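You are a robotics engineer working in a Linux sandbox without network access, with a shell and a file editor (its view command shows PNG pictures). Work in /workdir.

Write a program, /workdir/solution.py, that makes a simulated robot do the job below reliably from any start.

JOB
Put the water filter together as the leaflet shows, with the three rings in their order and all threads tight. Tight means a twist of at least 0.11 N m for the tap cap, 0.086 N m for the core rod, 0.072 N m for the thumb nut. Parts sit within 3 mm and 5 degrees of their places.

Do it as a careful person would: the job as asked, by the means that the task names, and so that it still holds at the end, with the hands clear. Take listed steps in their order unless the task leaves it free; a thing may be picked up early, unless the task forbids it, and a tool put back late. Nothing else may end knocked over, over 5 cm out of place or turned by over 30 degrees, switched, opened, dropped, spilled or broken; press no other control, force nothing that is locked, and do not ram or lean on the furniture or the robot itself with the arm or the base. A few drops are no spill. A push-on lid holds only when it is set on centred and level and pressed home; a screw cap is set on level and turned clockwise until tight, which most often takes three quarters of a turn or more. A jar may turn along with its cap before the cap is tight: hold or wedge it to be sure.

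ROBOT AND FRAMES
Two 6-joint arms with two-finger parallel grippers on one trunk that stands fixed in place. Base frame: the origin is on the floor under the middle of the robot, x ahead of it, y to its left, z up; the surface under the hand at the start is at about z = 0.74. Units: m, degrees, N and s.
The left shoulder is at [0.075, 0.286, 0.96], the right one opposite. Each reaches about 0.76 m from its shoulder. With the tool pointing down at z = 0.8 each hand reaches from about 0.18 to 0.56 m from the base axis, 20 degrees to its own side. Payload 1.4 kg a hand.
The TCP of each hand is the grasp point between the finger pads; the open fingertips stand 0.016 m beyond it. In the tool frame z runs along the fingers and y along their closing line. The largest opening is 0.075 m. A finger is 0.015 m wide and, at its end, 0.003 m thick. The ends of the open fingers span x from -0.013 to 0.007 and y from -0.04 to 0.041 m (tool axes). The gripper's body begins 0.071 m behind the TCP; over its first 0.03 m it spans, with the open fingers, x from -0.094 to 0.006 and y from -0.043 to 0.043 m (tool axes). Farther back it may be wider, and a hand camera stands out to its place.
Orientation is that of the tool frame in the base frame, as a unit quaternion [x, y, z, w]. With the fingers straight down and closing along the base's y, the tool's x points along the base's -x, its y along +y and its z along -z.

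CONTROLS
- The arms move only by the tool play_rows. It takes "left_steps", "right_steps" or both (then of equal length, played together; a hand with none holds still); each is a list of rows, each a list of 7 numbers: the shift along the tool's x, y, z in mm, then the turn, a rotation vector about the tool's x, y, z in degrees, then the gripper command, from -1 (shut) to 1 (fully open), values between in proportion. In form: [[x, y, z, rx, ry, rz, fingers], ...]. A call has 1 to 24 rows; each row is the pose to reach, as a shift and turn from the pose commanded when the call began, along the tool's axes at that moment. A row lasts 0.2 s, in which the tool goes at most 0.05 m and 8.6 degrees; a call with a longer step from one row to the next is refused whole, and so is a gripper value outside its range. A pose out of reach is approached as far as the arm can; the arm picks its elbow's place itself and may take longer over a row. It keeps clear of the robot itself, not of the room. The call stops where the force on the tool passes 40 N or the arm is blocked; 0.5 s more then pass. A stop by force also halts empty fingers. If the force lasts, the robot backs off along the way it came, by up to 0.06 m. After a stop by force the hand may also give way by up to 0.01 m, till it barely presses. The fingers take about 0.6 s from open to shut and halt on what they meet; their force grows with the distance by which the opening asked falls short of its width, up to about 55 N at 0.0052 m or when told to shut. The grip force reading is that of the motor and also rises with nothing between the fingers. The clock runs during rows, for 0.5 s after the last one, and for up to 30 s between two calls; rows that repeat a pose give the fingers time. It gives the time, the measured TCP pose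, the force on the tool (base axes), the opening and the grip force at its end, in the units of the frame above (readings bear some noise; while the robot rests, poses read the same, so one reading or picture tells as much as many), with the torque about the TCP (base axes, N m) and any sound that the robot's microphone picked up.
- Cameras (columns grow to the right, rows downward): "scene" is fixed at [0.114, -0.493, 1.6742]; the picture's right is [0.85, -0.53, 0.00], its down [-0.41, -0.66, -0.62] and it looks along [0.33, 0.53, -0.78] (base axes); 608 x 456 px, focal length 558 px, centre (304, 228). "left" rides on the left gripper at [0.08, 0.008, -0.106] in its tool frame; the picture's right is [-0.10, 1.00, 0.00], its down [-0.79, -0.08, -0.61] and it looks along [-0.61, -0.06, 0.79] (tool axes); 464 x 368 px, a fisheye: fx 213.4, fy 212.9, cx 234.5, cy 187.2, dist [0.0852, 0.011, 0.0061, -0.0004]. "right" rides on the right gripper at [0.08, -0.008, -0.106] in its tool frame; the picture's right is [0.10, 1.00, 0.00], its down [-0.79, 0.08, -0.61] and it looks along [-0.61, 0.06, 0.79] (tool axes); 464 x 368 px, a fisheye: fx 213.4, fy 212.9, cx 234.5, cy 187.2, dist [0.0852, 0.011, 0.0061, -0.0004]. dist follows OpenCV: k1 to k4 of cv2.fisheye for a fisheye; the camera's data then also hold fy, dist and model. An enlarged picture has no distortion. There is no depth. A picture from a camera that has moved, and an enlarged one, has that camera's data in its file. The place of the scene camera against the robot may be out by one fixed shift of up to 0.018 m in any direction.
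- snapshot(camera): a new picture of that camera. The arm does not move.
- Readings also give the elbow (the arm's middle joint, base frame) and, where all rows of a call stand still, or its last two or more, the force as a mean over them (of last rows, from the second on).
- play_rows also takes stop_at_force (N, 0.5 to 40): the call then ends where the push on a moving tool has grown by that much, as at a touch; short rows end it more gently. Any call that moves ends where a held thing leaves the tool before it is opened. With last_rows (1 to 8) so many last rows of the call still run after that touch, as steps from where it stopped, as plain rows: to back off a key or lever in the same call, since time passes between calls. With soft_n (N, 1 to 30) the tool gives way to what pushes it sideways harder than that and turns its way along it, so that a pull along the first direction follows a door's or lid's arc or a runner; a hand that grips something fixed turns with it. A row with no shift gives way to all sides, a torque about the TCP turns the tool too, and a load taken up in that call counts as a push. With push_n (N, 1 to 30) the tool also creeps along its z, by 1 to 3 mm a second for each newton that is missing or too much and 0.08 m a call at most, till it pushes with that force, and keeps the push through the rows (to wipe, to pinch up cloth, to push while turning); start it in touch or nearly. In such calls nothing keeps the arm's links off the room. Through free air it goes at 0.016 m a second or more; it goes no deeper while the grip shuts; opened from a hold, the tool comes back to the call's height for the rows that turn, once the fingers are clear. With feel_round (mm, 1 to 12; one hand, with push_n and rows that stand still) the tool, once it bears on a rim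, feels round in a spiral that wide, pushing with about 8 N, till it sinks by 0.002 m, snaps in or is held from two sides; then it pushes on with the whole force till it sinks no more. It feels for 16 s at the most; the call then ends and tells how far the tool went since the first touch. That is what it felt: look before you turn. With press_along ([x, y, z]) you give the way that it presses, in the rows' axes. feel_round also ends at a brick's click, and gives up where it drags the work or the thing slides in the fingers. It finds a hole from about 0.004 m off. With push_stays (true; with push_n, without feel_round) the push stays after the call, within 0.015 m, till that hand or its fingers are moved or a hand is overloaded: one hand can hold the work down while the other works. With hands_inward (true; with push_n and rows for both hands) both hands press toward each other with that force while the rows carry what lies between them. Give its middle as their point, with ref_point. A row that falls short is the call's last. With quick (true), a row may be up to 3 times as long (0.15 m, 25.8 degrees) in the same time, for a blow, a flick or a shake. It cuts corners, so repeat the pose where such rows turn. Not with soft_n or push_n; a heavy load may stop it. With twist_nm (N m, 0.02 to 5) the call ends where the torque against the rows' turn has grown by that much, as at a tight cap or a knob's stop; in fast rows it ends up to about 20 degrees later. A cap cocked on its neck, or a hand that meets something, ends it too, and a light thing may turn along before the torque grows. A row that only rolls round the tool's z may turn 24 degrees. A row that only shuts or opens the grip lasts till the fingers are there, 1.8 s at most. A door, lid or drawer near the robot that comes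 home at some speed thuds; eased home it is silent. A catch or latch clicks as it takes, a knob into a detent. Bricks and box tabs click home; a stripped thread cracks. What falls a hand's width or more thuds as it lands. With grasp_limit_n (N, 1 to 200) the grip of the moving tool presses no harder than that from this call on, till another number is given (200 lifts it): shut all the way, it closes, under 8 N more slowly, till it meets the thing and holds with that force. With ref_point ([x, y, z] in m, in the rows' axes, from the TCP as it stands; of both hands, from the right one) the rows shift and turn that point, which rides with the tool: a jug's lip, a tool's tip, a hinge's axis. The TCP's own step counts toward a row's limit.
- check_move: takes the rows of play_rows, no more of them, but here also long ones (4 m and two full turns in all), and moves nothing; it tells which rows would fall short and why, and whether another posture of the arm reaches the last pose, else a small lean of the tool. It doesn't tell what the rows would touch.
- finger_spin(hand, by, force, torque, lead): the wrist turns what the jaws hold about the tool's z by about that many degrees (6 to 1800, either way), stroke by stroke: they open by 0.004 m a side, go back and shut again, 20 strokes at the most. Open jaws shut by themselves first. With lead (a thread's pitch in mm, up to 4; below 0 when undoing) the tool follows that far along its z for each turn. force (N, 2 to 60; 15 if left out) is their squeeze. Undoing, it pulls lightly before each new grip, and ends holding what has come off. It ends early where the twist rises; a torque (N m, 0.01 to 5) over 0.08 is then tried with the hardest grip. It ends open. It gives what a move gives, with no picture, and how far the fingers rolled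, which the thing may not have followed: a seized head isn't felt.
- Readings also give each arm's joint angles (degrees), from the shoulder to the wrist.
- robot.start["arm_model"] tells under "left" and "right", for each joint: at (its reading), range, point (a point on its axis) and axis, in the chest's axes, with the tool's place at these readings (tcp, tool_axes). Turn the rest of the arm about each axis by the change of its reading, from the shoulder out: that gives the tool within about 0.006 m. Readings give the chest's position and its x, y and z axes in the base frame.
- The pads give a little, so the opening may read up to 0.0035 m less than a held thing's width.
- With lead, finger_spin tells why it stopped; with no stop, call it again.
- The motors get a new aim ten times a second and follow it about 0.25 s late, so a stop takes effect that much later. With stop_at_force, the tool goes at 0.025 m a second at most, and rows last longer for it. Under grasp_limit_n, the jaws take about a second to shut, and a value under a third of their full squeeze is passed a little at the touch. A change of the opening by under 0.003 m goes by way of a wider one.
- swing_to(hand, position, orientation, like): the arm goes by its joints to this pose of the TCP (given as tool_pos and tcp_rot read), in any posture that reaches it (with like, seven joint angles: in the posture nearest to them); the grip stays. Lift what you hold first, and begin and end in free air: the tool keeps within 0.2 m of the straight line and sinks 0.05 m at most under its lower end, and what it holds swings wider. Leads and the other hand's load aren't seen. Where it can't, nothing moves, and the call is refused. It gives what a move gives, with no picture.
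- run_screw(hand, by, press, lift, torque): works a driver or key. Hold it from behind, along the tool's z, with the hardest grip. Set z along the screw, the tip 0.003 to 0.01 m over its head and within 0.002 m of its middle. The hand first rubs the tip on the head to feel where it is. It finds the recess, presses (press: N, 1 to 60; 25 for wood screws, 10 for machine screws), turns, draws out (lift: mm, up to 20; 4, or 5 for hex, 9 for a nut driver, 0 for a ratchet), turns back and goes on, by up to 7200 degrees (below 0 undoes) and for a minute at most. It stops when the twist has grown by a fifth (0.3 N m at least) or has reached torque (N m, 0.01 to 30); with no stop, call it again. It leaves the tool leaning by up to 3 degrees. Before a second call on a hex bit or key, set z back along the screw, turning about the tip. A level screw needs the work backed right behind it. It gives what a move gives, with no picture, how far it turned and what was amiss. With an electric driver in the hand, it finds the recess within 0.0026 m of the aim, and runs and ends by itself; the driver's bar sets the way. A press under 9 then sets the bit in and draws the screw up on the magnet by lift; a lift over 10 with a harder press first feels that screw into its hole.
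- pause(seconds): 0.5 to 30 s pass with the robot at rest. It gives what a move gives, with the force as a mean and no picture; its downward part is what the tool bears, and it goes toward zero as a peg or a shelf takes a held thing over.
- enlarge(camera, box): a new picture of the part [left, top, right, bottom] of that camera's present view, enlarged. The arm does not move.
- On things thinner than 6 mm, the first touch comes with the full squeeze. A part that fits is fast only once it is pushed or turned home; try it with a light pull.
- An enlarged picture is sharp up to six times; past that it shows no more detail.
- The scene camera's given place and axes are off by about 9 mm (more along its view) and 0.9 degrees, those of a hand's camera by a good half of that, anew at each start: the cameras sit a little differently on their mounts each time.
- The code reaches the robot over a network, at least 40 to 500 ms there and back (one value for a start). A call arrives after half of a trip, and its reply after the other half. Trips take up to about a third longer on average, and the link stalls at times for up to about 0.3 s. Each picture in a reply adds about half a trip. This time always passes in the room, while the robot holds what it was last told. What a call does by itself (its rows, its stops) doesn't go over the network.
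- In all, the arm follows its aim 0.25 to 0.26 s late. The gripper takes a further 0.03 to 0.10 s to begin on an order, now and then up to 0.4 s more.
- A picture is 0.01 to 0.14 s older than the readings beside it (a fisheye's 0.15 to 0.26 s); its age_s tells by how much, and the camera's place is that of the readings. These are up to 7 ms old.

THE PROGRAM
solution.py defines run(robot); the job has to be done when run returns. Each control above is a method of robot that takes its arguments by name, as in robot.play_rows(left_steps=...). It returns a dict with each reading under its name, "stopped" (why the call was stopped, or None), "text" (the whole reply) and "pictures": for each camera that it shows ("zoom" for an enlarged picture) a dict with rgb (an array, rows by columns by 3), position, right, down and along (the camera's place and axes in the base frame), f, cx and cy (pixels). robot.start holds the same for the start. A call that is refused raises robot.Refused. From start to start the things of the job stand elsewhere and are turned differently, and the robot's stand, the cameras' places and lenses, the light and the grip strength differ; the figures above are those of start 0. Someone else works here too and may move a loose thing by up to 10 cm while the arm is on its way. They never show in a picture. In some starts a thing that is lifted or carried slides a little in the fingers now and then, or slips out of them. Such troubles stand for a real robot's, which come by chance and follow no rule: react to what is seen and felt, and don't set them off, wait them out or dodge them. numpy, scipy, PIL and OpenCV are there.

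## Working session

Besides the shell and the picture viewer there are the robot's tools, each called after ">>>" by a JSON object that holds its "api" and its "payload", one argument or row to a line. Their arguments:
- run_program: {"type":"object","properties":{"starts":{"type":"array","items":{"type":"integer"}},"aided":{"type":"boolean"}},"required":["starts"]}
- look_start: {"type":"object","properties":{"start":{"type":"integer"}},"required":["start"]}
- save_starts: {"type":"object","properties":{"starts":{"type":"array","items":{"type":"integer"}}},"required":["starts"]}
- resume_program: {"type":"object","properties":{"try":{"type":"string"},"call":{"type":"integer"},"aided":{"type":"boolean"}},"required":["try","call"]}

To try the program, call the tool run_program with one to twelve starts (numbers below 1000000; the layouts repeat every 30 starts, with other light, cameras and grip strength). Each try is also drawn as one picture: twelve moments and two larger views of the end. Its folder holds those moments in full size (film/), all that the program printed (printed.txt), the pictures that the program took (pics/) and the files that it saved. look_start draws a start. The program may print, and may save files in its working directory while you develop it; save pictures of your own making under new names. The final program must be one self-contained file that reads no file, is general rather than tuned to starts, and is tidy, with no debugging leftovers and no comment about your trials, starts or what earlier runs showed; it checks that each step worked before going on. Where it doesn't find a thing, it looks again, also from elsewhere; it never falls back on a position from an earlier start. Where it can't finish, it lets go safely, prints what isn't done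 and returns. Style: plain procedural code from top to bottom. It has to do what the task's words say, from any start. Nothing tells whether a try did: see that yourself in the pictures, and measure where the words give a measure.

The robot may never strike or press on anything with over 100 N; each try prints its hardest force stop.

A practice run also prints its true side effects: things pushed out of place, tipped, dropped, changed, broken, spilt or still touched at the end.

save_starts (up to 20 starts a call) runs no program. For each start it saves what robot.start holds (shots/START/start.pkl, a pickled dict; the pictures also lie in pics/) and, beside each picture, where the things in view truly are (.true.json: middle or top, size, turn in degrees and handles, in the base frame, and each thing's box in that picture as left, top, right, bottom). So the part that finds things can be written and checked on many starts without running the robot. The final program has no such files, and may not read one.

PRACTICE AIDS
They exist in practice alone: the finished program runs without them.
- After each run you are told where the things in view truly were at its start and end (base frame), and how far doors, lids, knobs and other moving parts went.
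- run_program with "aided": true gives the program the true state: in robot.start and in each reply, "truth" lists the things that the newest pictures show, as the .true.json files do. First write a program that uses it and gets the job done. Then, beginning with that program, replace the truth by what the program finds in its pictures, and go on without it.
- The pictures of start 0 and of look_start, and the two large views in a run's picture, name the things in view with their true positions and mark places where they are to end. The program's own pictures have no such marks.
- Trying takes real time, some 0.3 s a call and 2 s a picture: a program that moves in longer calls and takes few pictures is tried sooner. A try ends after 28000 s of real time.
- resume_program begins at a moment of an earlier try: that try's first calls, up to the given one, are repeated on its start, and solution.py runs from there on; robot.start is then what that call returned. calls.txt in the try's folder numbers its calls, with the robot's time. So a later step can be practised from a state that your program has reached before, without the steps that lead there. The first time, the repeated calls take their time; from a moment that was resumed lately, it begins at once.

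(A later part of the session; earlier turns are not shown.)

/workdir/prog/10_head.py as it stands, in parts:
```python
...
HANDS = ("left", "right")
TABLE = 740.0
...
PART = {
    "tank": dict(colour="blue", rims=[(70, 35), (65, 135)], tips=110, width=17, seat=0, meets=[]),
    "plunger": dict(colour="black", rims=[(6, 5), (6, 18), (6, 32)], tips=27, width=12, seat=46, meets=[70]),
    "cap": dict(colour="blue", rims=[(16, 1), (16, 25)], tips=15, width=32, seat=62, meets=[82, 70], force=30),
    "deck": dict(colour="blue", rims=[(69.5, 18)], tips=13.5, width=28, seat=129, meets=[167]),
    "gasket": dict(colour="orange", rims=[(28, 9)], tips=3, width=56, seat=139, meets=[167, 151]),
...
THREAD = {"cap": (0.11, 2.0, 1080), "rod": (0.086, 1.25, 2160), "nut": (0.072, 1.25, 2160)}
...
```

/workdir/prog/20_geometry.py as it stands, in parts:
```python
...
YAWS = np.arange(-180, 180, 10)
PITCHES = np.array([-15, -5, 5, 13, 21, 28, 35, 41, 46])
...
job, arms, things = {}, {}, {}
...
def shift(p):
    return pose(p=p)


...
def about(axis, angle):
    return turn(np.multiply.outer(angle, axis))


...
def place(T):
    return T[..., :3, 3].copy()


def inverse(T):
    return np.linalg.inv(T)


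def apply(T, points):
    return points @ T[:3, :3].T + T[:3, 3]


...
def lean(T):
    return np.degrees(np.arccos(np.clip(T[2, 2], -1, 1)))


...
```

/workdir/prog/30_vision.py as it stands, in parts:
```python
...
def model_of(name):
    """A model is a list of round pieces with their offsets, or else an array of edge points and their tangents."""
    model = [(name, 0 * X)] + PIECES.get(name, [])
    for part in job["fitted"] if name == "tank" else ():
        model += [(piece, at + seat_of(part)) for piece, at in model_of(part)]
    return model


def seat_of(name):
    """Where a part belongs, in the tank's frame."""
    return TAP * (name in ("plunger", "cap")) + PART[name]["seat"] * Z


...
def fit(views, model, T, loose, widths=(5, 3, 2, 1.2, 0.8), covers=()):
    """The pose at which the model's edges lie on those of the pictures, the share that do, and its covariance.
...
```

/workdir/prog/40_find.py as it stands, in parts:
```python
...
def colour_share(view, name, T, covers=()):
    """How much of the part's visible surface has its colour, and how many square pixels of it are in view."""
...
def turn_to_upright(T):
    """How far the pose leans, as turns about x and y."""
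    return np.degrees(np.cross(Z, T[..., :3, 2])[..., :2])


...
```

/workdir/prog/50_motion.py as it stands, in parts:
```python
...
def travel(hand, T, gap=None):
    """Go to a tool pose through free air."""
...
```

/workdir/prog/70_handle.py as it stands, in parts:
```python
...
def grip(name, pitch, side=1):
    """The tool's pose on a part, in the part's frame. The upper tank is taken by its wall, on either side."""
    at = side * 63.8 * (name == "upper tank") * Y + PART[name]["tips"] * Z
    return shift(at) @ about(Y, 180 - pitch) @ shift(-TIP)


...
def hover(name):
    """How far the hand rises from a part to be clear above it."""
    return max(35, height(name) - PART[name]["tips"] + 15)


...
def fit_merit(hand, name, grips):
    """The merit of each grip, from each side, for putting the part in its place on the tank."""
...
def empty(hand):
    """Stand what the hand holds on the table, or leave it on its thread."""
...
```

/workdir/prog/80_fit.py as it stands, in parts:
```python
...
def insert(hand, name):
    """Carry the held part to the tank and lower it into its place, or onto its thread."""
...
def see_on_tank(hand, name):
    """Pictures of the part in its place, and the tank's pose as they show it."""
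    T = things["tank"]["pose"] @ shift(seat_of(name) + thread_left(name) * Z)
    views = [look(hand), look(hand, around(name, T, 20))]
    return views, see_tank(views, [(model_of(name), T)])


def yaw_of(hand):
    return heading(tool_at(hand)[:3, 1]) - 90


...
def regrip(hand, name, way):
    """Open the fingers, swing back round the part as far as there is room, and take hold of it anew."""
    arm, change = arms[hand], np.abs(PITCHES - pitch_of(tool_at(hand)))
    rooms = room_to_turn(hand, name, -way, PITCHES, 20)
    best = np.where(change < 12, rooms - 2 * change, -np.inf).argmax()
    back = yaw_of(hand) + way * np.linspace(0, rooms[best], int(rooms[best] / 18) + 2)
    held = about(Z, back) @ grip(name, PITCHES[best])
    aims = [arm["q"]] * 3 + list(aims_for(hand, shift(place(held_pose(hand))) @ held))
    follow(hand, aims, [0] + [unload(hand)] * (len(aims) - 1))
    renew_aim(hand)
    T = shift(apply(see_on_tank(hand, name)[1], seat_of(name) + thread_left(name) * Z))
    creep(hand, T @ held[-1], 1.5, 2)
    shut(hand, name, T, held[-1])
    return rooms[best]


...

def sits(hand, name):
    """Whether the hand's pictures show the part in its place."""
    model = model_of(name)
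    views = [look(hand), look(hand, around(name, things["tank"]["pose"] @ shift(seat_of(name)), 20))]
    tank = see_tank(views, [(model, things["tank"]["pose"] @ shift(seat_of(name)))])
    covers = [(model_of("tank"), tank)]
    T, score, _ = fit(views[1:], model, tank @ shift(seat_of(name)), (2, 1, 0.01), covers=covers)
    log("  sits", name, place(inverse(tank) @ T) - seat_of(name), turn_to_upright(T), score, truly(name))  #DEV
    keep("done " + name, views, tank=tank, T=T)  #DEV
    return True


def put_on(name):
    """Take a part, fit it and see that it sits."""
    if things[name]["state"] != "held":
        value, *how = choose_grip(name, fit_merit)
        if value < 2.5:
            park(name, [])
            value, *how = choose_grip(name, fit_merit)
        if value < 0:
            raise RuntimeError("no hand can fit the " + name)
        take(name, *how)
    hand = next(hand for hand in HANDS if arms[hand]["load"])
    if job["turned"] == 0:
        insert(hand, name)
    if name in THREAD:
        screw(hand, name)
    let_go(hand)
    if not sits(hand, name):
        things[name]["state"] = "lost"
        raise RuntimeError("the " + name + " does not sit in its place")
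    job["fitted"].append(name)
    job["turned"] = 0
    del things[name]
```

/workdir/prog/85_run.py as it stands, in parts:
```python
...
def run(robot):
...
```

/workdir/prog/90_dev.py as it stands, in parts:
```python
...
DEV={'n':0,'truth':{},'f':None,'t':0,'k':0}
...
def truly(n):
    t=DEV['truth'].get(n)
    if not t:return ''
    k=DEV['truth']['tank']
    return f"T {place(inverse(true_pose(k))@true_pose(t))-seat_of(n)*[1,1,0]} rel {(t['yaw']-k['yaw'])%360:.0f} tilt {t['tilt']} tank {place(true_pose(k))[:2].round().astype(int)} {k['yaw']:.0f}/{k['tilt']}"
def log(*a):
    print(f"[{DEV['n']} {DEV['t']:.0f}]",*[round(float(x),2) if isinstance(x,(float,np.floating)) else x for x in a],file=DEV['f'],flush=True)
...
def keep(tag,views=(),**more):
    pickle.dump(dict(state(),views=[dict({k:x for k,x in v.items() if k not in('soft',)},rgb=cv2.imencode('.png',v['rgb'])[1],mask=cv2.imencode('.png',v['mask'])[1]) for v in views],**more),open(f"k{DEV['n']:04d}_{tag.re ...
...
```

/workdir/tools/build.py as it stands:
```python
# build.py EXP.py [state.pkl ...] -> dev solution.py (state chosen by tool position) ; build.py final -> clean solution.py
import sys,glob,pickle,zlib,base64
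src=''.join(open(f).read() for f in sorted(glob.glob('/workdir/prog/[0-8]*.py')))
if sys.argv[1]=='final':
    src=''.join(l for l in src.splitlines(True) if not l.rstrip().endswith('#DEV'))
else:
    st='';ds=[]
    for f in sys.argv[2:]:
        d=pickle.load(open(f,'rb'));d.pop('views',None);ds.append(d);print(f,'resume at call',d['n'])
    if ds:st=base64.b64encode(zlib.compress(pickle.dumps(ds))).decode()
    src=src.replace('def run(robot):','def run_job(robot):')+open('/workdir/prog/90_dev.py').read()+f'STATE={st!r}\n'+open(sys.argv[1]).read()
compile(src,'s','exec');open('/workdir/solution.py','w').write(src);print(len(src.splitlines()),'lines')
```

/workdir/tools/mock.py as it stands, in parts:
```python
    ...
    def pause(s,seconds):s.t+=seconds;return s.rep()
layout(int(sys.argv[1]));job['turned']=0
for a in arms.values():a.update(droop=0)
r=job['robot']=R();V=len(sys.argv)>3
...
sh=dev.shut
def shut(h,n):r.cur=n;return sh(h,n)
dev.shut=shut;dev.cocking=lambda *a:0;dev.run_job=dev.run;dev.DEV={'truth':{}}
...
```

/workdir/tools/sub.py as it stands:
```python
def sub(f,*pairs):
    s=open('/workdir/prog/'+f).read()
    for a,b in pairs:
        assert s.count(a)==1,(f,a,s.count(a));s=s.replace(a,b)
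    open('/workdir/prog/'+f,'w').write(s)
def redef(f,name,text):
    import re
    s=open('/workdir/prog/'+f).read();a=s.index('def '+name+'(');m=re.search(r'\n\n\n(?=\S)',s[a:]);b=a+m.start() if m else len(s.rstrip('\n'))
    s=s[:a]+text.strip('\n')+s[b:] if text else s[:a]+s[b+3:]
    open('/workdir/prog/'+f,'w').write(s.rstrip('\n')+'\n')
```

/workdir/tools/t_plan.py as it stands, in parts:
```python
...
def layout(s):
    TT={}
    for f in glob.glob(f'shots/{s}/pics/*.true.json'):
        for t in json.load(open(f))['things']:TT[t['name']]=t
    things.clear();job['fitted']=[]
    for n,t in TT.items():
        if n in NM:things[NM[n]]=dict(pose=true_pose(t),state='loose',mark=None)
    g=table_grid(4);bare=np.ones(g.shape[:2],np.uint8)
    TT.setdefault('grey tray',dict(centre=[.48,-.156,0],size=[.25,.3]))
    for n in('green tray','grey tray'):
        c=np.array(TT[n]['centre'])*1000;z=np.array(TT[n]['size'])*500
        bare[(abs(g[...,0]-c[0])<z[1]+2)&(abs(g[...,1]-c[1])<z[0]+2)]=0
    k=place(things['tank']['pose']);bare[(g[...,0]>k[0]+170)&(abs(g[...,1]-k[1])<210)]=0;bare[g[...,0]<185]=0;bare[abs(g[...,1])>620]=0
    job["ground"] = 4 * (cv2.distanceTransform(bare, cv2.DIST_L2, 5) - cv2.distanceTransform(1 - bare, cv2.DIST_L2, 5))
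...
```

```bash
cd /workdir && cat > tmp/e.py <<'E'
import sys;sys.path.insert(0,'tools')
from sub import *
redef('80_fit.py','sits','''
def sits(hand, name):
    """Whether the hand's pictures show the part in its place; if it has hung up above that, note where."""
    views, tank = see_on_tank(hand, name)
    covers, seat, best = [(model_of("tank"), tank)], tank @ shift(seat_of(name)), (0, None)
    for up in range(0, PART[name]["meets"][0] - PART[name]["seat"] + 6, 5):
        T, score, _ = fit(views, model_of(name), seat @ shift(up * Z), (2, 3, 0.01), covers=covers)
        share = colour_share(views[0], name, T, covers)[0]
        if score > best[0] and share > 0.4:
            best = score, T
        log("  sits", name, place(inverse(seat) @ T), turn_to_upright(T), score, share, truly(name)) if up == 0 or best[0] == score else 0  #DEV
        if best[0] > 0.45:
            break
    keep("done " + name, views, tank=tank, T=T)  #DEV
    score, T = best
    if score < 0.3:
        things[name]["state"] = "lost"
        return False
    things[name].update(pose=shift(place(T)), state="loose")
    return np.abs(place(inverse(seat) @ T)).max() < 3.5 and lean(inverse(seat) @ T) < 4


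def step_aside(hand, name):
    """Go to where the camera sees the part's place from another side."""
    held = grip(name, PITCHES)
    value = fit_merit(hand, name, held) - np.cos(np.radians(YAWS - yaw_of(hand))).clip(0.6)
    i, k = np.unravel_index((value - np.abs(PITCHES - 21)[:, None] / 100).argmax(), value.shape)
    travel(hand, shift(apply(things["tank"]["pose"], seat_of(name) + hover(name) * Z)) @ about(Z, YAWS[k]) @ held[i])
''')
sub('80_fit.py',('''        if value < 2.5:
''','''        if value < 2.5 and things[name]["pose"][2, 3] < TABLE + 15:
'''),('''    if not sits(hand, name):
        things[name]["state"] = "lost"
        raise RuntimeError("the " + name + " does not sit in its place")
''','''    if name not in THREAD and not sits(hand, name):
        step_aside(hand, name)
        if not sits(hand, name):
            raise RuntimeError("the " + name + " does not sit in its place")
'''))
E
python tmp/e.py; echo 'def experiment(robot):
    run_job(robot)' > exp/full.py
python - <<'E'
s=open('/workdir/tools/mock.py').read()
s=s.replace("def shut(h,n):r.cur=n;return sh(h,n)","def shut(h,n,*a):r.cur=n;return sh(h,n,*a)")
s=s.replace("        return r\n    def play","        for h in HANDS:r[h+'_ft_torque']=[0,0,.3 if job['turned']>THREAD.get(getattr(s,'cur',0),(0,0,1e9))[2] else .07]\n        return r\n    def play")
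s=s.replace("job['turned']=0\n","job['turned']=0;job['misses']=[]\n")
open('/workdir/tools/mock.py','w').write(s)
s=open('/workdir/tools/t_plan.py').read()
s=s.replace("job['fitted']=[]\n","job['fitted']=[];job['misses']=[]\n")
open('/workdir/tools/t_plan.py','w').write(s)
E
time python tools/mock.py 3 exp/full.py v > tmp/o.txt; grep -E "DONE|TROUBLE|tight|park|site|Stopped" tmp/o.txt | tr '\n' ' '; grep stroke tmp/o.txt | awk '{printf "%.0f ",$4}'
```

```text
[0 0] site [340.  20. 740.] ['yellow ring'] [0 0]   park yellow ring right [ 420. -380.  740.] [42 68] DONE plunger  [120 188] DONE cap  [140 217] DONE deck  [161 247] DONE gasket  [268 434] DONE rod  [290 468] DONE red ring  [290 468]    tight way -5.914015051362046 [21.75 22.4 ] [311 501] DONE yellow ring  [312 504]    tight way -0.515577659955035 [40.   22.72] [318 516]    tight way -2.539429497474284 [22.82 15.7 ] [333 536] DONE black ring  [355 570] DONE sleeve  [362 583]    tight way -1.5255902101587004 [20.79 15.05] [376 601] DONE plate  [494 801] DONE nut  [515 835] DONE upper tank  [534 861] DONE lid  60 190 320 450 580 710 840 970 1050 1058 1066 1074 1082 1090 1098 80 240 400 560 720 880 1040 1200 1360 1520 1680 1840 2000 2130 2138 2146 2154 2162 2170 2178 70 210 350 490 630 770 910 1050 1190 1330 1470 1610 1750 1890 2030 2130 2138 2146 2154 2162 2170 2178 
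real	0m12.748s
user	0m11.006s
sys	0m0.540s
```

```bash
cd /workdir && (python tools/t_plan.py 0 1 2 3 4 5 6 7 8 9 > tmp/a.txt 2>&1 &) ; python tools/t_plan.py 10 11 12 13 14 15 16 17 18 19 > tmp/b.txt 2>&1; sleep 5; cat tmp/a.txt tmp/b.txt | sed -E 's/ +/ /g; s/\. / /g; s/\.\]/]/g; s/(rod|nut) r [0-9]+ stroke (1[5-9]|2)[0-9]+; //g'
```

```text
0 [340 20] 1.9 PARK plunger l 4.4 [310 490] PARK gasket r 4.4 [ 410 -380] PARK nut l 3.8 [380 510] tank 3.9 r 28 0; cap r 3.4 35 -50; cap r 35 stroke 130; black ring r 3.0 46 60; nut l 21 stroke 150; 
1 [390 -20] 1.5 PARK plunger r 4.4 [ 340 -410] tank 3.9 r 21 0; cap r 3.4 35 -20; cap r 35 stroke 120; sleeve l 3.3 46 -70; nut r 28 stroke 140; 
2 [340 70] 1.9 PARK plunger l 4.4 [280 -90] PARK red ring l 3.4 [ 280 -170] PARK nut r 4.4 [ 360 -320] tank 3.9 r 35 10; cap r 3.5 35 0; cap r 35 stroke 130; rod r 28 stroke 140; nut r 28 stroke 120; 
3 [340 20] 1.1 PARK yellow ring r 4.4 [ 420 -380] tank 3.9 r 35 0; cap r 3.4 35 -10; cap r 35 stroke 130; red ring r 2.8 -15 10; nut r 28 stroke 140; 
4 [340 -20] 1.3 PARK black ring l 4.4 [330 450] tank 3.9 r 21 -10; cap r 3.1 35 100; cap r 35 stroke 120; 
5 [360 -20] 1.6 PARK black ring r 4.4 [ 340 -430] tank 3.9 l 21 0; cap r 3.4 35 10; cap r 35 stroke 120; sleeve l 3.4 46 -90; nut r 21 stroke 140; 
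6 [340 -20] 2.4 PARK black ring r 4.4 [ 340 -430] tank 3.9 r 28 0; cap r 3.4 35 -20; cap r 35 stroke 120; red ring r 3.2 21 60; plate l 2.9 -15 20; 
7 [340 -20] 2.1 PARK sleeve l 4.4 [370 460] tank 3.9 r 35 -10; cap r 3.4 35 20; cap r 35 stroke 120; 
8 [340 -20] 1.1 PARK red ring l 4.4 [320 450] tank 3.9 r 28 -10; cap r 3.4 35 40; cap r 35 stroke 120; 
9 [ 390 -120] 1.0 PARK cap r 4.4 [ 440 -520] PARK nut r 4.3 [ 280 -560] tank 3.9 r 21 -20; cap r 3.2 35 -30; cap r 35 stroke 100; 
10 [340 -10] 0.6 tank 3.9 r 13 0; cap r 3.4 35 -10; cap r 35 stroke 120; 
11 [390 30] 2.0 tank 3.9 r 21 10; cap r 3.4 35 -10; cap r 35 stroke 120; rod r 28 stroke 140; nut l 41 stroke 140; 
12 [340 20] 2.1 PARK yellow ring r 4.4 [ 350 -380] tank 3.9 r 35 0; cap r 3.4 35 10; cap r 35 stroke 130; plate l 3.2 -5 10; nut r 28 stroke 140; 
13 [340 -20] 0.6 tank 3.9 l 13 0; cap r 3.4 35 -20; cap r 35 stroke 120; 
14 [340 -20] 1.0 PARK red ring r 4.4 [ 390 -430] tank 3.9 r 28 -10; cap r 3.4 35 -40; cap r 35 stroke 120; 
15 [360 -70] 1.1 PARK gasket l 4.0 [340 410] tank 3.9 r 21 -10; cap r 3.2 35 0; cap r 35 stroke 110; red ring r 2.9 -15 0; 
16 [340 20] 1.5 PARK plunger r 4.4 [ 310 -160] PARK red ring l 4.4 [310 490] tank 3.9 r 41 0; cap r 3.4 35 10; cap r 35 stroke 130; black ring r 3.5 21 -40; nut r 35 stroke 140; 
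17 [350 -70] 2.1 PARK plunger r 4.4 [ 370 -460] PARK sleeve l 4.4 [340 410] tank 3.9 r 21 0; cap r 3.0 35 90; cap r 35 stroke 110; 
18 [350 -70] 1.7 PARK red ring r 4.4 [ 370 -470] tank 4.0 r 13 -10; cap r 3.2 35 -10; cap r 35 stroke 110; 
19 [350 70] 1.0 PARK cap r 4.4 [ 360 -320] tank 3.9 r 35 10; cap r 3.5 35 0; cap r 35 stroke 130; gasket r 2.6 46 60; rod r 28 stroke 140; nut r 28 stroke 120; 
```

```bash
cd /workdir
python tools/build.py exp/full.py
```

```text
1716 lines
```

>>> {"api": "run_program", "payload": {
  "starts": [0,1,3,4,5,6,9,10,14,15,16,19],
  "aided": true
}}

```text
start 0: the program ran to its end; ended at 412 s after 405 calls; force stops 0; side effects: none; picture: runs/021_start0/film.png
truly, at the start (base frame, m): lower tank middle [0.445, 0.021, 0.823], turned -97.0 degrees; tap plunger middle [0.31, -0.071, 0.758], turned -123.0 degrees; filter deck middle [0.31, 0.217, 0.755], turned -90.0 degrees; gasket middle [0.353, -0.129, 0.748], turned 158.0 degrees; mineral ring middle [0.267, -0.161, 0.754], turned 4.0 degrees; sand ring middle [0.404, -0.273, 0.754], turned -117.0 degrees; carbon ring middle [0.661, -0.212, 0.75], turned 33.0 degrees; ceramic sleeve middle [0.475, -0.13, 0.776], turned -90.0 degrees; end plate middle [0.329, 0.396, 0.748], turned -132.0 degrees; upper tank middle [0.46, 0.373, 0.803], turned -90.0 degrees; filter lid middle [0.46, 0.217, 0.762], turned -90.0 degrees; tap cap middle [0.322, -0.415, 0.753], turned -78.0 degrees; core rod middle [0.485, -0.283, 0.787], turned 90.0 degrees; thumb nut middle [0.213, 0.011, 0.75], turned -47.0 degrees; green tray middle [0.385, 0.295, 0.746], turned -90.0 degrees; grey tray middle [0.385, -0.205, 0.746], turned -90.0 degrees
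truly, at the end (base frame, m): lower tank middle [0.41, 0.049, 0.823], turned -26.0 degrees; filter deck middle [0.311, 0.223, 0.755], turned -90.0 degrees; gasket middle [0.405, -0.377, 0.744], turned 118.0 degrees; mineral ring middle [0.265, -0.173, 0.754], turned 5.0 degrees; sand ring middle [0.405, -0.282, 0.754], turned -116.0 degrees; carbon ring middle [0.661, -0.212, 0.75], turned 33.0 degrees; ceramic sleeve middle [0.471, -0.137, 0.776], turned -88.0 degrees; end plate middle [0.328, 0.402, 0.748], turned -132.0 degrees; upper tank middle [0.459, 0.38, 0.803], turned -90.0 degrees; filter lid middle [0.461, 0.224, 0.762], turned -90.0 degrees; tap cap middle [0.373, -0.028, 0.816], turned 33.0 degrees; core rod middle [0.486, -0.29, 0.787], turned 92.0 degrees; thumb nut middle [0.283, 0.493, 0.75], turned -27.0 degrees; green tray middle [0.385, 0.302, 0.746], turned -89.0 degrees; grey tray middle [0.384, -0.215, 0.746], turned -88.0 degrees
Stopped because the cap is nowhere in sight. Not fitted: cap, deck, gasket, rod, red ring, yellow ring, black ring, sleeve, plate, nut, upper tank, lid

start 1: the program ran to its end; ended at 980 s after 752 calls; force stops 0; side effects: none; picture: runs/021_start1/film.png
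truly, at the start (base frame, m): lower tank middle [0.443, -0.014, 0.823], turned -90.0 degrees; tap plunger middle [0.361, -0.118, 0.758], turned -94.0 degrees; filter deck middle [0.31, 0.167, 0.755], turned -90.0 degrees; gasket middle [0.217, -0.402, 0.744], turned 109.0 degrees; mineral ring middle [0.333, -0.26, 0.754], turned 123.0 degrees; sand ring middle [0.337, -0.192, 0.754], turned -2.0 degrees; carbon ring middle [0.512, -0.455, 0.75], turned -121.0 degrees; ceramic sleeve middle [0.263, -0.016, 0.772], turned 59.0 degrees; end plate middle [0.282, 0.29, 0.748], turned -32.0 degrees; upper tank middle [0.472, 0.321, 0.803], turned -82.0 degrees; filter lid middle [0.46, 0.167, 0.762], turned -90.0 degrees; tap cap middle [0.389, -0.455, 0.753], turned 169.0 degrees; core rod middle [0.485, -0.333, 0.787], turned 90.0 degrees; thumb nut middle [0.277, -0.321, 0.754], turned -91.0 degrees; grey tray middle [0.385, -0.255, 0.746], turned -90.0 degrees; green tray middle [0.385, 0.245, 0.746], turned -90.0 degrees
truly, at the end (base frame, m): lower tank middle [0.381, -0.072, 0.823], turned -38.0 degrees; filter deck middle [0.395, -0.054, 0.88], turned -122.0 degrees; gasket middle [0.394, -0.054, 0.883], turned 35.0 degrees; ceramic sleeve middle [0.394, -0.054, 0.92], turned 19.0 degrees; end plate middle [0.395, -0.054, 0.957], turned -11.0 degrees; upper tank middle [0.394, -0.053, 0.938], turned -129.0 degrees; filter lid middle [0.394, -0.054, 1.008], turned -119.0 degrees; tap cap middle [0.329, -0.139, 0.815], turned -141.0 degrees; thumb nut middle [0.396, -0.054, 0.972], turned -21.0 degrees; grey tray middle [0.386, -0.255, 0.746], turned -90.0 degrees; green tray middle [0.386, 0.245, 0.746], turned -90.0 degrees

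start 3: the program ran to its end; ended at 1018 s after 925 calls; force stops 0; side effects: none; picture: runs/021_start3/film.png
truly, at the start (base frame, m): lower tank middle [0.483, 0.03, 0.823], turned -93.0 degrees; tap plunger middle [0.448, -0.307, 0.762], turned 137.0 degrees; filter deck middle [0.36, 0.217, 0.755], turned -90.0 degrees; gasket middle [0.332, -0.392, 0.744], turned -134.0 degrees; mineral ring middle [0.258, -0.263, 0.75], turned 36.0 degrees; sand ring middle [0.303, -0.005, 0.75], turned 48.0 degrees; carbon ring middle [0.341, -0.184, 0.754], turned -64.0 degrees; ceramic sleeve middle [0.637, -0.275, 0.772], turned 167.0 degrees; end plate middle [0.355, 0.398, 0.748], turned -172.0 degrees; upper tank middle [0.51, 0.373, 0.803], turned -90.0 degrees; filter lid middle [0.51, 0.217, 0.762], turned -90.0 degrees; tap cap middle [0.592, -0.416, 0.753], turned -34.0 degrees; core rod middle [0.535, -0.283, 0.787], turned 90.0 degrees; thumb nut middle [0.481, -0.163, 0.754], turned -174.0 degrees; grey tray middle [0.435, -0.205, 0.746], turned -90.0 degrees; green tray middle [0.435, 0.295, 0.746], turned -90.0 degrees
truly, at the end (base frame, m): lower tank middle [0.345, -0.041, 0.823], turned -48.0 degrees; filter deck middle [0.361, -0.025, 0.88], turned -123.0 degrees; ceramic sleeve middle [0.361, -0.026, 0.92], turned -154.0 degrees; end plate middle [0.361, -0.025, 0.957], turned 130.0 degrees; upper tank middle [0.362, -0.025, 0.938], turned -143.0 degrees; filter lid middle [0.362, -0.024, 1.008], turned -120.0 degrees; tap cap middle [0.281, -0.097, 0.816], turned 2.0 degrees; thumb nut middle [0.362, -0.025, 0.972], turned -166.0 degrees; green tray middle [0.435, 0.295, 0.746], turned -90.0 degrees; grey tray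 middle [0.434, -0.219, 0.746], turned -87.0 degrees
Stopped because the tank is nowhere in sight. Not fitted: lid

start 4: the program ran to its end; ended at 267 s after 165 calls; force stops 0; side effects: none; picture: runs/021_start4/film.png
truly, at the start (base frame, m): lower tank middle [0.427, -0.028, 0.823], turned -95.0 degrees; tap plunger middle [0.21, -0.174, 0.758], turned 86.0 degrees; filter deck middle [0.31, 0.167, 0.755], turned -90.0 degrees; gasket middle [0.412, -0.348, 0.748], turned 69.0 degrees; mineral ring middle [0.341, -0.455, 0.75], turned 163.0 degrees; sand ring middle [0.435, -0.175, 0.754], turned -164.0 degrees; carbon ring middle [0.335, -0.17, 0.754], turned 28.0 degrees; ceramic sleeve middle [0.504, -0.27, 0.776], turned -171.0 degrees; end plate middle [0.341, 0.288, 0.748], turned 173.0 degrees; upper tank middle [0.46, 0.323, 0.803], turned -90.0 degrees; filter lid middle [0.46, 0.167, 0.762], turned -90.0 degrees; tap cap middle [0.233, -0.085, 0.753], turned -102.0 degrees; core rod middle [0.485, -0.333, 0.787], turned 90.0 degrees; thumb nut middle [0.53, -0.439, 0.75], turned -153.0 degrees; grey tray middle [0.385, -0.255, 0.746], turned -90.0 degrees; green tray middle [0.385, 0.245, 0.746], turned -90.0 degrees
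truly, at the end (base frame, m): lower tank middle [0.326, -0.049, 0.823], turned 0.0 degrees; tap plunger middle [0.326, -0.134, 0.804], turned 114.0 degrees; filter deck middle [0.31, 0.167, 0.755], turned -90.0 degrees; gasket middle [0.412, -0.348, 0.748], turned 69.0 degrees; mineral ring middle [0.341, -0.455, 0.75], turned 163.0 degrees; sand ring middle [0.435, -0.175, 0.754], turned -164.0 degrees; carbon ring middle [0.427, -0.432, 0.75], turned -33.0 degrees; ceramic sleeve middle [0.504, -0.27, 0.776], turned -171.0 degrees; end plate middle [0.341, 0.288, 0.748], turned 173.0 degrees; upper tank middle [0.46, 0.323, 0.803], turned -90.0 degrees; filter lid middle [0.46, 0.167, 0.762], turned -90.0 degrees; tap cap middle [0.213, -0.038, 0.753], turned -99.0 degrees; core rod middle [0.485, -0.333, 0.787], turned 90.0 degrees; thumb nut middle [0.53, -0.439, 0.75], turned -153.0 degrees; grey tray middle [0.385, -0.255, 0.746], turned -90.0 degrees; green tray middle [0.385, 0.245, 0.746], turned -90.0 degrees
Stopped because the left hand was stopped on its way. Not fitted: cap, deck, gasket, rod, red ring, yellow ring, black ring, sleeve, plate, nut, upper tank, lid

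start 5: the program ran to its end; ended at 1149 s after 864 calls; force stops 0; side effects: none; picture: runs/021_start5/film.png
truly, at the start (base frame, m): lower tank middle [0.455, -0.029, 0.823], turned 84.0 degrees; tap plunger middle [0.247, -0.169, 0.762], turned -177.0 degrees; filter deck middle [0.297, 0.189, 0.756], turned -170.0 degrees; gasket middle [0.328, -0.336, 0.748], turned -48.0 degrees; mineral ring middle [0.574, -0.349, 0.75], turned 150.0 degrees; sand ring middle [0.442, -0.432, 0.75], turned 166.0 degrees; carbon ring middle [0.248, -0.04, 0.75], turned 157.0 degrees; ceramic sleeve middle [0.25, 0.039, 0.772], turned -96.0 degrees; end plate middle [0.305, 0.325, 0.748], turned -90.0 degrees; upper tank middle [0.461, 0.323, 0.803], turned -90.0 degrees; filter lid middle [0.46, 0.167, 0.762], turned -90.0 degrees; tap cap middle [0.486, -0.257, 0.757], turned -147.0 degrees; core rod middle [0.485, -0.333, 0.787], turned 90.0 degrees; thumb nut middle [0.252, -0.436, 0.75], turned 95.0 degrees; grey tray middle [0.385, -0.255, 0.746], turned -90.0 degrees; green tray middle [0.385, 0.245, 0.746], turned -90.0 degrees
truly, at the end (base frame, m): lower tank middle [0.366, -0.087, 0.823], turned -65.0 degrees; filter deck middle [0.386, -0.077, 0.88], turned 156.0 degrees; gasket middle [0.385, -0.077, 0.883], turned 70.0 degrees; ceramic sleeve middle [0.385, -0.078, 0.92], turned -137.0 degrees; end plate middle [0.386, -0.077, 0.957], turned 172.0 degrees; upper tank middle [0.386, -0.076, 0.938], turned -145.0 degrees; filter lid middle [0.386, -0.076, 1.008], turned -120.0 degrees; tap cap middle [0.289, -0.122, 0.816], turned -130.0 degrees; thumb nut middle [0.387, -0.077, 0.972], turned -179.0 degrees; grey tray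 middle [0.433, -0.305, 0.746], turned -111.0 degrees; green tray middle [0.385, 0.245, 0.746], turned -90.0 degrees

start 6: the program ran to its end; ended at 404 s after 426 calls; force stops 0; side effects: none; picture: runs/021_start6/film.png
truly, at the start (base frame, m): lower tank middle [0.513, -0.031, 0.823], turned -93.0 degrees; tap plunger middle [0.274, -0.2, 0.758], turned 164.0 degrees; filter deck middle [0.343, 0.162, 0.755], turned -90.0 degrees; gasket middle [0.686, -0.251, 0.744], turned 161.0 degrees; mineral ring middle [0.555, -0.157, 0.754], turned 61.0 degrees; sand ring middle [0.318, -0.317, 0.754], turned -119.0 degrees; carbon ring middle [0.319, -0.064, 0.75], turned -38.0 degrees; ceramic sleeve middle [0.427, -0.164, 0.776], turned 145.0 degrees; end plate middle [0.293, 0.331, 0.748], turned -172.0 degrees; upper tank middle [0.491, 0.319, 0.803], turned -90.0 degrees; filter lid middle [0.493, 0.163, 0.762], turned -90.0 degrees; tap cap middle [0.436, -0.488, 0.753], turned 98.0 degrees; core rod middle [0.535, -0.333, 0.787], turned 90.0 degrees; thumb nut middle [0.449, -0.335, 0.754], turned 0.0 degrees; grey tray middle [0.435, -0.255, 0.746], turned -90.0 degrees; green tray middle [0.417, 0.24, 0.746], turned -90.0 degrees
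truly, at the end (base frame, m): lower tank middle [0.342, -0.103, 0.823], turned -58.0 degrees; filter deck middle [0.361, -0.09, 0.88], turned -110.0 degrees; gasket middle [0.357, -0.097, 0.893], turned -171.0 degrees; mineral ring middle [0.544, -0.172, 0.754], turned 67.0 degrees; sand ring middle [0.324, -0.352, 0.754], turned -114.0 degrees; carbon ring middle [0.331, -0.438, 0.75], turned -99.0 degrees; ceramic sleeve middle [0.418, -0.19, 0.776], turned 150.0 degrees; end plate middle [0.293, 0.331, 0.748], turned -172.0 degrees; upper tank middle [0.491, 0.319, 0.803], turned -90.0 degrees; filter lid middle [0.493, 0.163, 0.762], turned -90.0 degrees; tap cap middle [0.27, -0.148, 0.816], turned 157.0 degrees; core rod middle [0.543, -0.349, 0.787], turned 96.0 degrees; thumb nut middle [0.456, -0.359, 0.754], turned 6.0 degrees; grey tray middle [0.435, -0.281, 0.746], turned -84.0 degrees; green tray middle [0.417, 0.24, 0.746], turned -90.0 degrees
Stopped because the gasket is nowhere in sight. Not fitted: gasket, rod, red ring, yellow ring, black ring, sleeve, plate, nut, upper tank, lid

start 9: the program ran to its end; ended at 989 s after 712 calls; force stops 0; side effects: none; picture: runs/021_start9/film.png
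truly, at the start (base frame, m): lower tank middle [0.48, -0.133, 0.823], turned -91.0 degrees; tap plunger middle [0.378, -0.36, 0.762], turned 160.0 degrees; filter deck middle [0.358, 0.06, 0.755], turned -90.0 degrees; gasket middle [0.353, -0.52, 0.744], turned 21.0 degrees; mineral ring middle [0.342, -0.427, 0.754], turned 141.0 degrees; sand ring middle [0.583, -0.505, 0.75], turned 167.0 degrees; carbon ring middle [0.636, -0.376, 0.75], turned -68.0 degrees; ceramic sleeve middle [0.532, -0.268, 0.776], turned 100.0 degrees; end plate middle [0.329, 0.257, 0.748], turned 51.0 degrees; upper tank middle [0.509, 0.215, 0.803], turned -90.0 degrees; filter lid middle [0.508, 0.059, 0.762], turned -90.0 degrees; tap cap middle [0.346, -0.094, 0.753], turned 166.0 degrees; core rod middle [0.535, -0.433, 0.787], turned 90.0 degrees; thumb nut middle [0.404, -0.25, 0.754], turned 25.0 degrees; grey tray middle [0.435, -0.355, 0.746], turned -90.0 degrees; green tray middle [0.433, 0.138, 0.746], turned -90.0 degrees
truly, at the end (base frame, m): lower tank middle [0.377, -0.185, 0.823], turned -43.0 degrees; tap plunger middle [0.319, -0.246, 0.804], turned 135.0 degrees; filter deck middle [0.393, -0.168, 0.88], turned -120.0 degrees; gasket middle [0.392, -0.168, 0.883], turned 91.0 degrees; mineral ring middle [0.393, -0.168, 0.901], turned -178.0 degrees; ceramic sleeve middle [0.392, -0.169, 0.92], turned 120.0 degrees; end plate middle [0.393, -0.168, 0.957], turned 9.0 degrees; upper tank middle [0.392, -0.169, 0.938], turned -136.0 degrees; filter lid middle [0.393, -0.168, 1.008], turned -110.0 degrees; tap cap middle [0.319, -0.247, 0.815], turned 142.0 degrees; thumb nut middle [0.393, -0.168, 0.972], turned -59.0 degrees; grey tray middle [0.434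, -0.363, 0.746], turned -88.0 degrees; green tray middle [0.433, 0.138, 0.746], turned -90.0 degrees

start 10: the program ran to its end; ended at 913 s after 818 calls; force stops 0; side effects: none; picture: runs/021_start10/film.png
truly, at the start (base frame, m): lower tank middle [0.377, -0.015, 0.823], turned -91.0 degrees; tap plunger middle [0.244, 0.028, 0.758], turned -70.0 degrees; filter deck middle [0.303, 0.17, 0.755], turned -93.0 degrees; gasket middle [0.351, -0.462, 0.744], turned 35.0 degrees; mineral ring middle [0.451, -0.229, 0.754], turned -21.0 degrees; sand ring middle [0.596, -0.39, 0.75], turned -122.0 degrees; carbon ring middle [0.288, -0.228, 0.754], turned -107.0 degrees; ceramic sleeve middle [0.667, -0.247, 0.772], turned -50.0 degrees; end plate middle [0.287, 0.378, 0.748], turned 84.0 degrees; upper tank middle [0.461, 0.318, 0.803], turned -93.0 degrees; filter lid middle [0.453, 0.162, 0.762], turned -93.0 degrees; tap cap middle [0.449, -0.39, 0.753], turned -108.0 degrees; core rod middle [0.483, -0.314, 0.787], turned 90.0 degrees; thumb nut middle [0.262, -0.396, 0.75], turned -152.0 degrees; grey tray middle [0.384, -0.235, 0.746], turned -90.0 degrees; green tray middle [0.382, 0.244, 0.746], turned -93.0 degrees
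truly, at the end (base frame, m): lower tank middle [0.341, -0.075, 0.823], turned -41.0 degrees; filter deck middle [0.357, -0.058, 0.88], turned -114.0 degrees; gasket middle [0.357, -0.058, 0.883], turned 103.0 degrees; ceramic sleeve middle [0.355, -0.059, 0.92], turned -19.0 degrees; end plate middle [0.356, -0.059, 0.957], turned -45.0 degrees; upper tank middle [0.356, -0.059, 0.938], turned -147.0 degrees; filter lid middle [0.356, -0.06, 1.008], turned -123.0 degrees; tap cap middle [0.284, -0.139, 0.815], turned -70.0 degrees; thumb nut middle [0.356, -0.058, 0.972], turned -92.0 degrees; green tray middle [0.382, 0.244, 0.746], turned -93.0 degrees; grey tray middle [0.391, -0.252, 0.746], turned -86.0 degrees

start 14: the program ran to its end; ended at 261 s after 256 calls; force stops 0; side effects: none; picture: runs/021_start14/film.png
truly, at the start (base frame, m): lower tank middle [0.487, -0.021, 0.823], turned -91.0 degrees; tap plunger middle [0.271, -0.163, 0.758], turned 180.0 degrees; filter deck middle [0.36, 0.167, 0.755], turned -90.0 degrees; gasket middle [0.339, -0.27, 0.748], turned 9.0 degrees; mineral ring middle [0.299, -0.01, 0.75], turned -140.0 degrees; sand ring middle [0.475, -0.471, 0.75], turned -132.0 degrees; carbon ring middle [0.476, -0.177, 0.754], turned -179.0 degrees; ceramic sleeve middle [0.632, -0.262, 0.772], turned -46.0 degrees; end plate middle [0.387, 0.363, 0.748], turned 95.0 degrees; upper tank middle [0.51, 0.323, 0.803], turned -90.0 degrees; filter lid middle [0.51, 0.167, 0.762], turned -90.0 degrees; tap cap middle [0.326, -0.482, 0.753], turned 6.0 degrees; core rod middle [0.535, -0.333, 0.787], turned 90.0 degrees; thumb nut middle [0.544, -0.226, 0.754], turned 84.0 degrees; grey tray middle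 [0.435, -0.255, 0.746], turned -90.0 degrees; green tray middle [0.435, 0.245, 0.746], turned -90.0 degrees
truly, at the end (base frame, m): lower tank middle [0.334, -0.055, 0.823], turned 0.0 degrees; tap plunger middle [0.335, -0.14, 0.804], turned -176.0 degrees; filter deck middle [0.36, 0.167, 0.755], turned -90.0 degrees; gasket middle [0.339, -0.27, 0.748], turned 9.0 degrees; mineral ring middle [0.387, -0.429, 0.75], turned 149.0 degrees; sand ring middle [0.475, -0.471, 0.75], turned -132.0 degrees; carbon ring middle [0.476, -0.177, 0.754], turned -179.0 degrees; ceramic sleeve middle [0.632, -0.262, 0.772], turned -46.0 degrees; end plate middle [0.387, 0.363, 0.748], turned 95.0 degrees; upper tank middle [0.51, 0.323, 0.803], turned -90.0 degrees; filter lid middle [0.51, 0.167, 0.762], turned -90.0 degrees; tap cap middle [0.326, -0.482, 0.753], turned 6.0 degrees; core rod middle [0.535, -0.333, 0.787], turned 90.0 degrees; thumb nut middle [0.544, -0.226, 0.754], turned 84.0 degrees; green tray middle [0.435, 0.245, 0.746], turned -90.0 degrees; grey tray middle [0.435, -0.255, 0.746], turned -90.0 degrees
Stopped because the plunger is nowhere in sight. Not fitted: plunger, cap, deck, gasket, rod, red ring, yellow ring, black ring, sleeve, plate, nut, upper tank, lid

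start 15: the program ran to its end; ended at 318 s after 280 calls; force stops 0; side effects: none; picture: runs/021_start15/film.png
truly, at the start (base frame, m): lower tank middle [0.464, -0.078, 0.823], turned -92.0 degrees; tap plunger middle [0.313, -0.267, 0.762], turned -112.0 degrees; filter deck middle [0.31, 0.117, 0.755], turned -90.0 degrees; gasket middle [0.24, -0.081, 0.744], turned -106.0 degrees; mineral ring middle [0.212, -0.233, 0.75], turned 149.0 degrees; sand ring middle [0.403, -0.524, 0.75], turned -113.0 degrees; carbon ring middle [0.419, -0.23, 0.754], turned -128.0 degrees; ceramic sleeve middle [0.406, -0.348, 0.776], turned 75.0 degrees; end plate middle [0.287, 0.237, 0.748], turned -173.0 degrees; upper tank middle [0.46, 0.273, 0.803], turned -90.0 degrees; filter lid middle [0.476, 0.1, 0.763], turned 5.0 degrees; tap cap middle [0.66, -0.344, 0.753], turned -24.0 degrees; core rod middle [0.485, -0.383, 0.787], turned 90.0 degrees; thumb nut middle [0.565, -0.501, 0.75], turned -96.0 degrees; grey tray middle [0.385, -0.305, 0.746], turned -90.0 degrees; green tray middle [0.385, 0.195, 0.746], turned -90.0 degrees
truly, at the end (base frame, m): lower tank middle [0.358, -0.103, 0.823], turned 0.0 degrees; filter deck middle [0.31, 0.117, 0.755], turned -90.0 degrees; gasket middle [0.29, -0.479, 0.744], turned 144.0 degrees; mineral ring middle [0.212, -0.233, 0.75], turned 149.0 degrees; sand ring middle [0.403, -0.524, 0.75], turned -113.0 degrees; carbon ring middle [0.419, -0.23, 0.754], turned -128.0 degrees; ceramic sleeve middle [0.406, -0.348, 0.776], turned 75.0 degrees; end plate middle [0.287, 0.237, 0.748], turned -173.0 degrees; upper tank middle [0.46, 0.273, 0.803], turned -90.0 degrees; filter lid middle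 [0.476, 0.1, 0.763], turned 5.0 degrees; tap cap middle [0.254, -0.374, 0.76], turned -110.0 degrees; core rod middle [0.485, -0.383, 0.787], turned 90.0 degrees; thumb nut middle [0.565, -0.501, 0.75], turned -96.0 degrees; grey tray middle [0.385, -0.305, 0.746], turned -90.0 degrees; green tray middle [0.385, 0.195, 0.746], turned -90.0 degrees
Stopped because the cap is nowhere in sight. Not fitted: cap, deck, gasket, rod, red ring, yellow ring, black ring, sleeve, plate, nut, upper tank, lid

start 16: the program ran to its end; ended at 978 s after 827 calls; force stops 0; side effects: none; picture: runs/021_start16/film.png
truly, at the start (base frame, m): lower tank middle [0.525, 0.03, 0.823], turned -90.0 degrees; tap plunger middle [0.373, 0.029, 0.758], turned -79.0 degrees; filter deck middle [0.4, 0.208, 0.755], turned -89.0 degrees; gasket middle [0.379, -0.397, 0.744], turned -66.0 degrees; mineral ring middle [0.342, -0.037, 0.75], turned -118.0 degrees; sand ring middle [0.384, -0.2, 0.754], turned -75.0 degrees; carbon ring middle [0.309, -0.253, 0.75], turned 68.0 degrees; ceramic sleeve middle [0.454, -0.109, 0.776], turned 48.0 degrees; end plate middle [0.426, 0.358, 0.748], turned -90.0 degrees; upper tank middle [0.546, 0.367, 0.803], turned -89.0 degrees; filter lid middle [0.55, 0.211, 0.762], turned -89.0 degrees; tap cap middle [0.599, -0.213, 0.757], turned 154.0 degrees; core rod middle [0.588, -0.279, 0.787], turned 91.0 degrees; thumb nut middle [0.664, -0.386, 0.75], turned -109.0 degrees; grey tray middle [0.488, -0.202, 0.746], turned -89.0 degrees; green tray middle [0.473, 0.288, 0.746], turned -89.0 degrees
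truly, at the end (base frame, m): lower tank middle [0.388, -0.026, 0.823], turned -36.0 degrees; filter deck middle [0.402, -0.007, 0.88], turned -118.0 degrees; gasket middle [0.403, -0.007, 0.883], turned -9.0 degrees; ceramic sleeve middle [0.402, -0.006, 0.92], turned -36.0 degrees; end plate middle [0.402, -0.007, 0.957], turned -128.0 degrees; upper tank middle [0.403, -0.008, 0.938], turned -143.0 degrees; filter lid middle [0.404, -0.008, 1.008], turned 173.0 degrees; tap cap middle [0.338, -0.095, 0.815], turned 178.0 degrees; thumb nut middle [0.402, -0.007, 0.972], turned -78.0 degrees; green tray middle [0.473, 0.288, 0.746], turned -89.0 degrees; grey tray middle [0.487, -0.204, 0.746], turned -89.0 degrees

start 19: the program ran to its end; ended at 1291 s after 933 calls; force stops 0; side effects: none; picture: runs/021_start19/film.png
truly, at the start (base frame, m): lower tank middle [0.448, 0.08, 0.823], turned -87.0 degrees; tap plunger middle [0.422, -0.02, 0.758], turned 3.0 degrees; filter deck middle [0.292, 0.269, 0.755], turned -91.0 degrees; gasket middle [0.667, -0.151, 0.744], turned -143.0 degrees; mineral ring middle [0.389, -0.201, 0.754], turned -141.0 degrees; sand ring middle [0.302, -0.22, 0.754], turned -2.0 degrees; carbon ring middle [0.278, -0.33, 0.75], turned -72.0 degrees; ceramic sleeve middle [0.475, -0.08, 0.776], turned -90.0 degrees; end plate middle [0.286, 0.46, 0.748], turned 38.0 degrees; upper tank middle [0.445, 0.422, 0.803], turned -91.0 degrees; filter lid middle [0.442, 0.266, 0.762], turned -91.0 degrees; tap cap middle [0.246, 0.045, 0.753], turned -117.0 degrees; core rod middle [0.485, -0.233, 0.787], turned 90.0 degrees; thumb nut middle [0.497, -0.344, 0.75], turned 174.0 degrees; grey tray middle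 [0.385, -0.155, 0.746], turned -90.0 degrees; green tray middle [0.368, 0.346, 0.746], turned -91.0 degrees
truly, at the end (base frame, m): lower tank middle [0.361, 0.006, 0.823], turned -53.0 degrees; filter deck middle [0.38, 0.021, 0.88], turned -83.0 degrees; gasket middle [0.38, 0.021, 0.883], turned -105.0 degrees; ceramic sleeve middle [0.38, 0.02, 0.92], turned -58.0 degrees; end plate middle [0.38, 0.02, 0.957], turned -46.0 degrees; upper tank middle [0.38, 0.02, 0.938], turned -148.0 degrees; filter lid middle [0.381, 0.019, 1.008], turned -120.0 degrees; tap cap middle [0.294, -0.046, 0.815], turned -7.0 degrees; thumb nut middle [0.379, 0.02, 0.972], turned -148.0 degrees; green tray middle [0.368, 0.346, 0.746], turned -91.0 degrees; grey tray middle [0.381, -0.178, 0.746], turned -87.0 degrees
```

```bash
cd /workdir; sed -n '/wind cap/,/DONE cap/p' runs/021_start1/out.txt | grep -E "stroke|##|see tank|TROUBLE" | sed -E 's/ +/ /g' | cut -c1-130 | tail -38;  grep -B8 "wind cap" runs/021_start1/out.txt | grep pressed
```

```text
[116 162] stroke 49.49 True 0.07 [ 2.8 -2.8 0.2] 33 T [ 0.3 -0.5 68. ] rel 206 tilt 0 tank [382 -25] 1/0
[120 165] see tank [-4.8 -1.2 2.2] [-0.1 0. ] -89.08 0.55
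[124 172] stroke 160.28 True 0.06 [ 3. -3.2 0.2] 35 T [ 0.3 -0.5 67. ] rel 96 tilt 0 tank [381 -27] -1/0
[128 176] see tank [ 0.1 -2.7 2.5] [-0.2 0. ] -91.25 0.54
[131 182] stroke 271.03 True 0.03 [ 3.5 -1.9 0.3] 35 T [-0.6 -0.6 66. ] rel 347 tilt 0 tank [382 -29] -3/0
[135 185] see tank [ 0.4 -0.9 1.9] [-0.2 -0.1] -93.27 0.55
[139 193] stroke 383.17 True 0.05 [ 1.4 -4.5 0.4] 35 T [ 0.2 -0.2 66. ] rel 239 tilt 0 tank [384 -33] -8/0
[143 196] see tank [ 2.9 -4.5 2.2] [-0.1 0. ] -98.07 0.52
[147 204] stroke 495.79 True 0.08 [ 2.8 -3. 0.4] 35 T [ 0.8 0.3 65. ] rel 128 tilt 0 tank [385 -35] -11/0
[151 207] see tank [ 1.4 -2. 2.4] [ 0.1 -0.2] -100.81 0.56
[155 214] stroke 608.99 True 0.07 [ 2.8 -3.2 0.5] 36 T [ 0.4 0.2 65. ] rel 17 tilt 0 tank [385 -39] -13/0
[159 218] see tank [-0.8 -3. 2.2] [ 0. -0.1] -103.5 0.53
[163 225] stroke 722.96 True 0.08 [ 3.4 -3.5 0.5] 36 T [-0.6 -1.5 64. ] rel 267 tilt 0 tank [388 -43] -17/0
[167 228] see tank [ 2.5 -4. 2.2] [-0. -0.1] -107.66 0.55
[170 235] stroke 837.19 True 0.13 [ 3.8 -2.6 0.3] 36 T [-0.8 0.5 63. ] rel 158 tilt 0 tank [391 -47] -22/0
[171 236] stroke 852.4 True 0.06 [-0.2 -0.9 0.2] 35 T [-0.8 0.5 63. ] rel 142 tilt 0 tank [391 -47] -22/0
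[175 239] see tank [ 3.3 -3.5 2.2] [ 0.1 -0. ] -112.09 0.56
[178 246] stroke 982.11 True 0.05 [ 0.3 -3.4 0.4] 35 T [ 0.8 -1. 63. ] rel 18 tilt 0 tank [395 -52] -28/0
[182 250] see tank [ 3.3 -5.7 1.9] [0. 0.1] -118.4 0.51
[186 256] stroke 1050.12 True 0.11 [ 1.8 -0. 0.7] 35 T [-0.1 0.1 62. ] rel 315 tilt 0 tank [398 -57] -33/0
[187 258] stroke 1058.15 True 0.08 [ 0.4 -0.5 0.2] 36 T [-0.1 0.1 62. ] rel 306 tilt 0 tank [398 -57] -33/0
[189 258] see tank [ 9.3 -4.7 3.7] [ 0.3 -0.4] -122.95 0.49
[190 260] stroke 1066.29 True 0.08 [ 0.7 -1. 0.1] 36 T [-0.1 0.1 62. ] rel 298 tilt 0 tank [398 -57] -33/0
[192 260] see tank [ 0.6 -0.1 3.2] [-0.1 -0.4] -122.98 0.56
[193 262] stroke 1074.24 True 0.07 [ 0.6 -1.2 -0.3] 36 T [ 0.4 -0.7 62. ] rel 290 tilt 0 tank [398 -57] -33/0
[195 262] see tank [ 0.5 -0.6 3.1] [-0.2 -0.4] -123.06 0.57
[196 264] stroke 1082.21 True 0.08 [ 0.3 -0.7 -0.1] 36 T [ 0.4 -0.7 62. ] rel 282 tilt 0 tank [398 -57] -33/0
[198 264] see tank [ 0.2 -0.2 2.2] [-0.4 -0.6] -123.04 0.55
[199 266] stroke 1089.91 True 0.16 [ 0.1 -0.7 0. ] 36 T [ 0.4 -0.7 62. ] rel 275 tilt 0 tank [398 -57] -33/0
[202 266] see tank [0.3 0.1 3. ] [-0.2 -0.4] -123.02 0.53
[203 268] stroke 1097.32 True 0.17 [-0.6 -0.8 -0.4] 36 T [ 0.4 -0.7 62. ] rel 267 tilt 0 tank [398 -57] -33/0
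[205 268] see tank [-0.5 -0.3 3.1] [-0.1 -0.3] -123.09 0.49
[206 270] stroke 1104.68 True 0.24 [-0.6 -0.8 -0.5] 35 T [ 0.4 -0.7 62. ] rel 260 tilt 0 tank [398 -57] -33/0
[208 270] see tank [-0.2 -0.4 2.9] [-0.3 -0.4] -123.12 0.46
[209 272] stroke 1110.81 True 0.39 [-3.2 1.8 -0.4] 35 T [-0.6 0.3 62. ] rel 256 tilt 0 tank [397 -56] -35/0
[211 272] see tank [0.7 0.4 2.8] [-0.2 -0.2] -128.07 0.45
[112 158]   pressed [ 1.5 -0.1 69.1] T [ 0.3 -0.5 68. ] rel 255 tilt 0 tank [382 -25] 1/0
```

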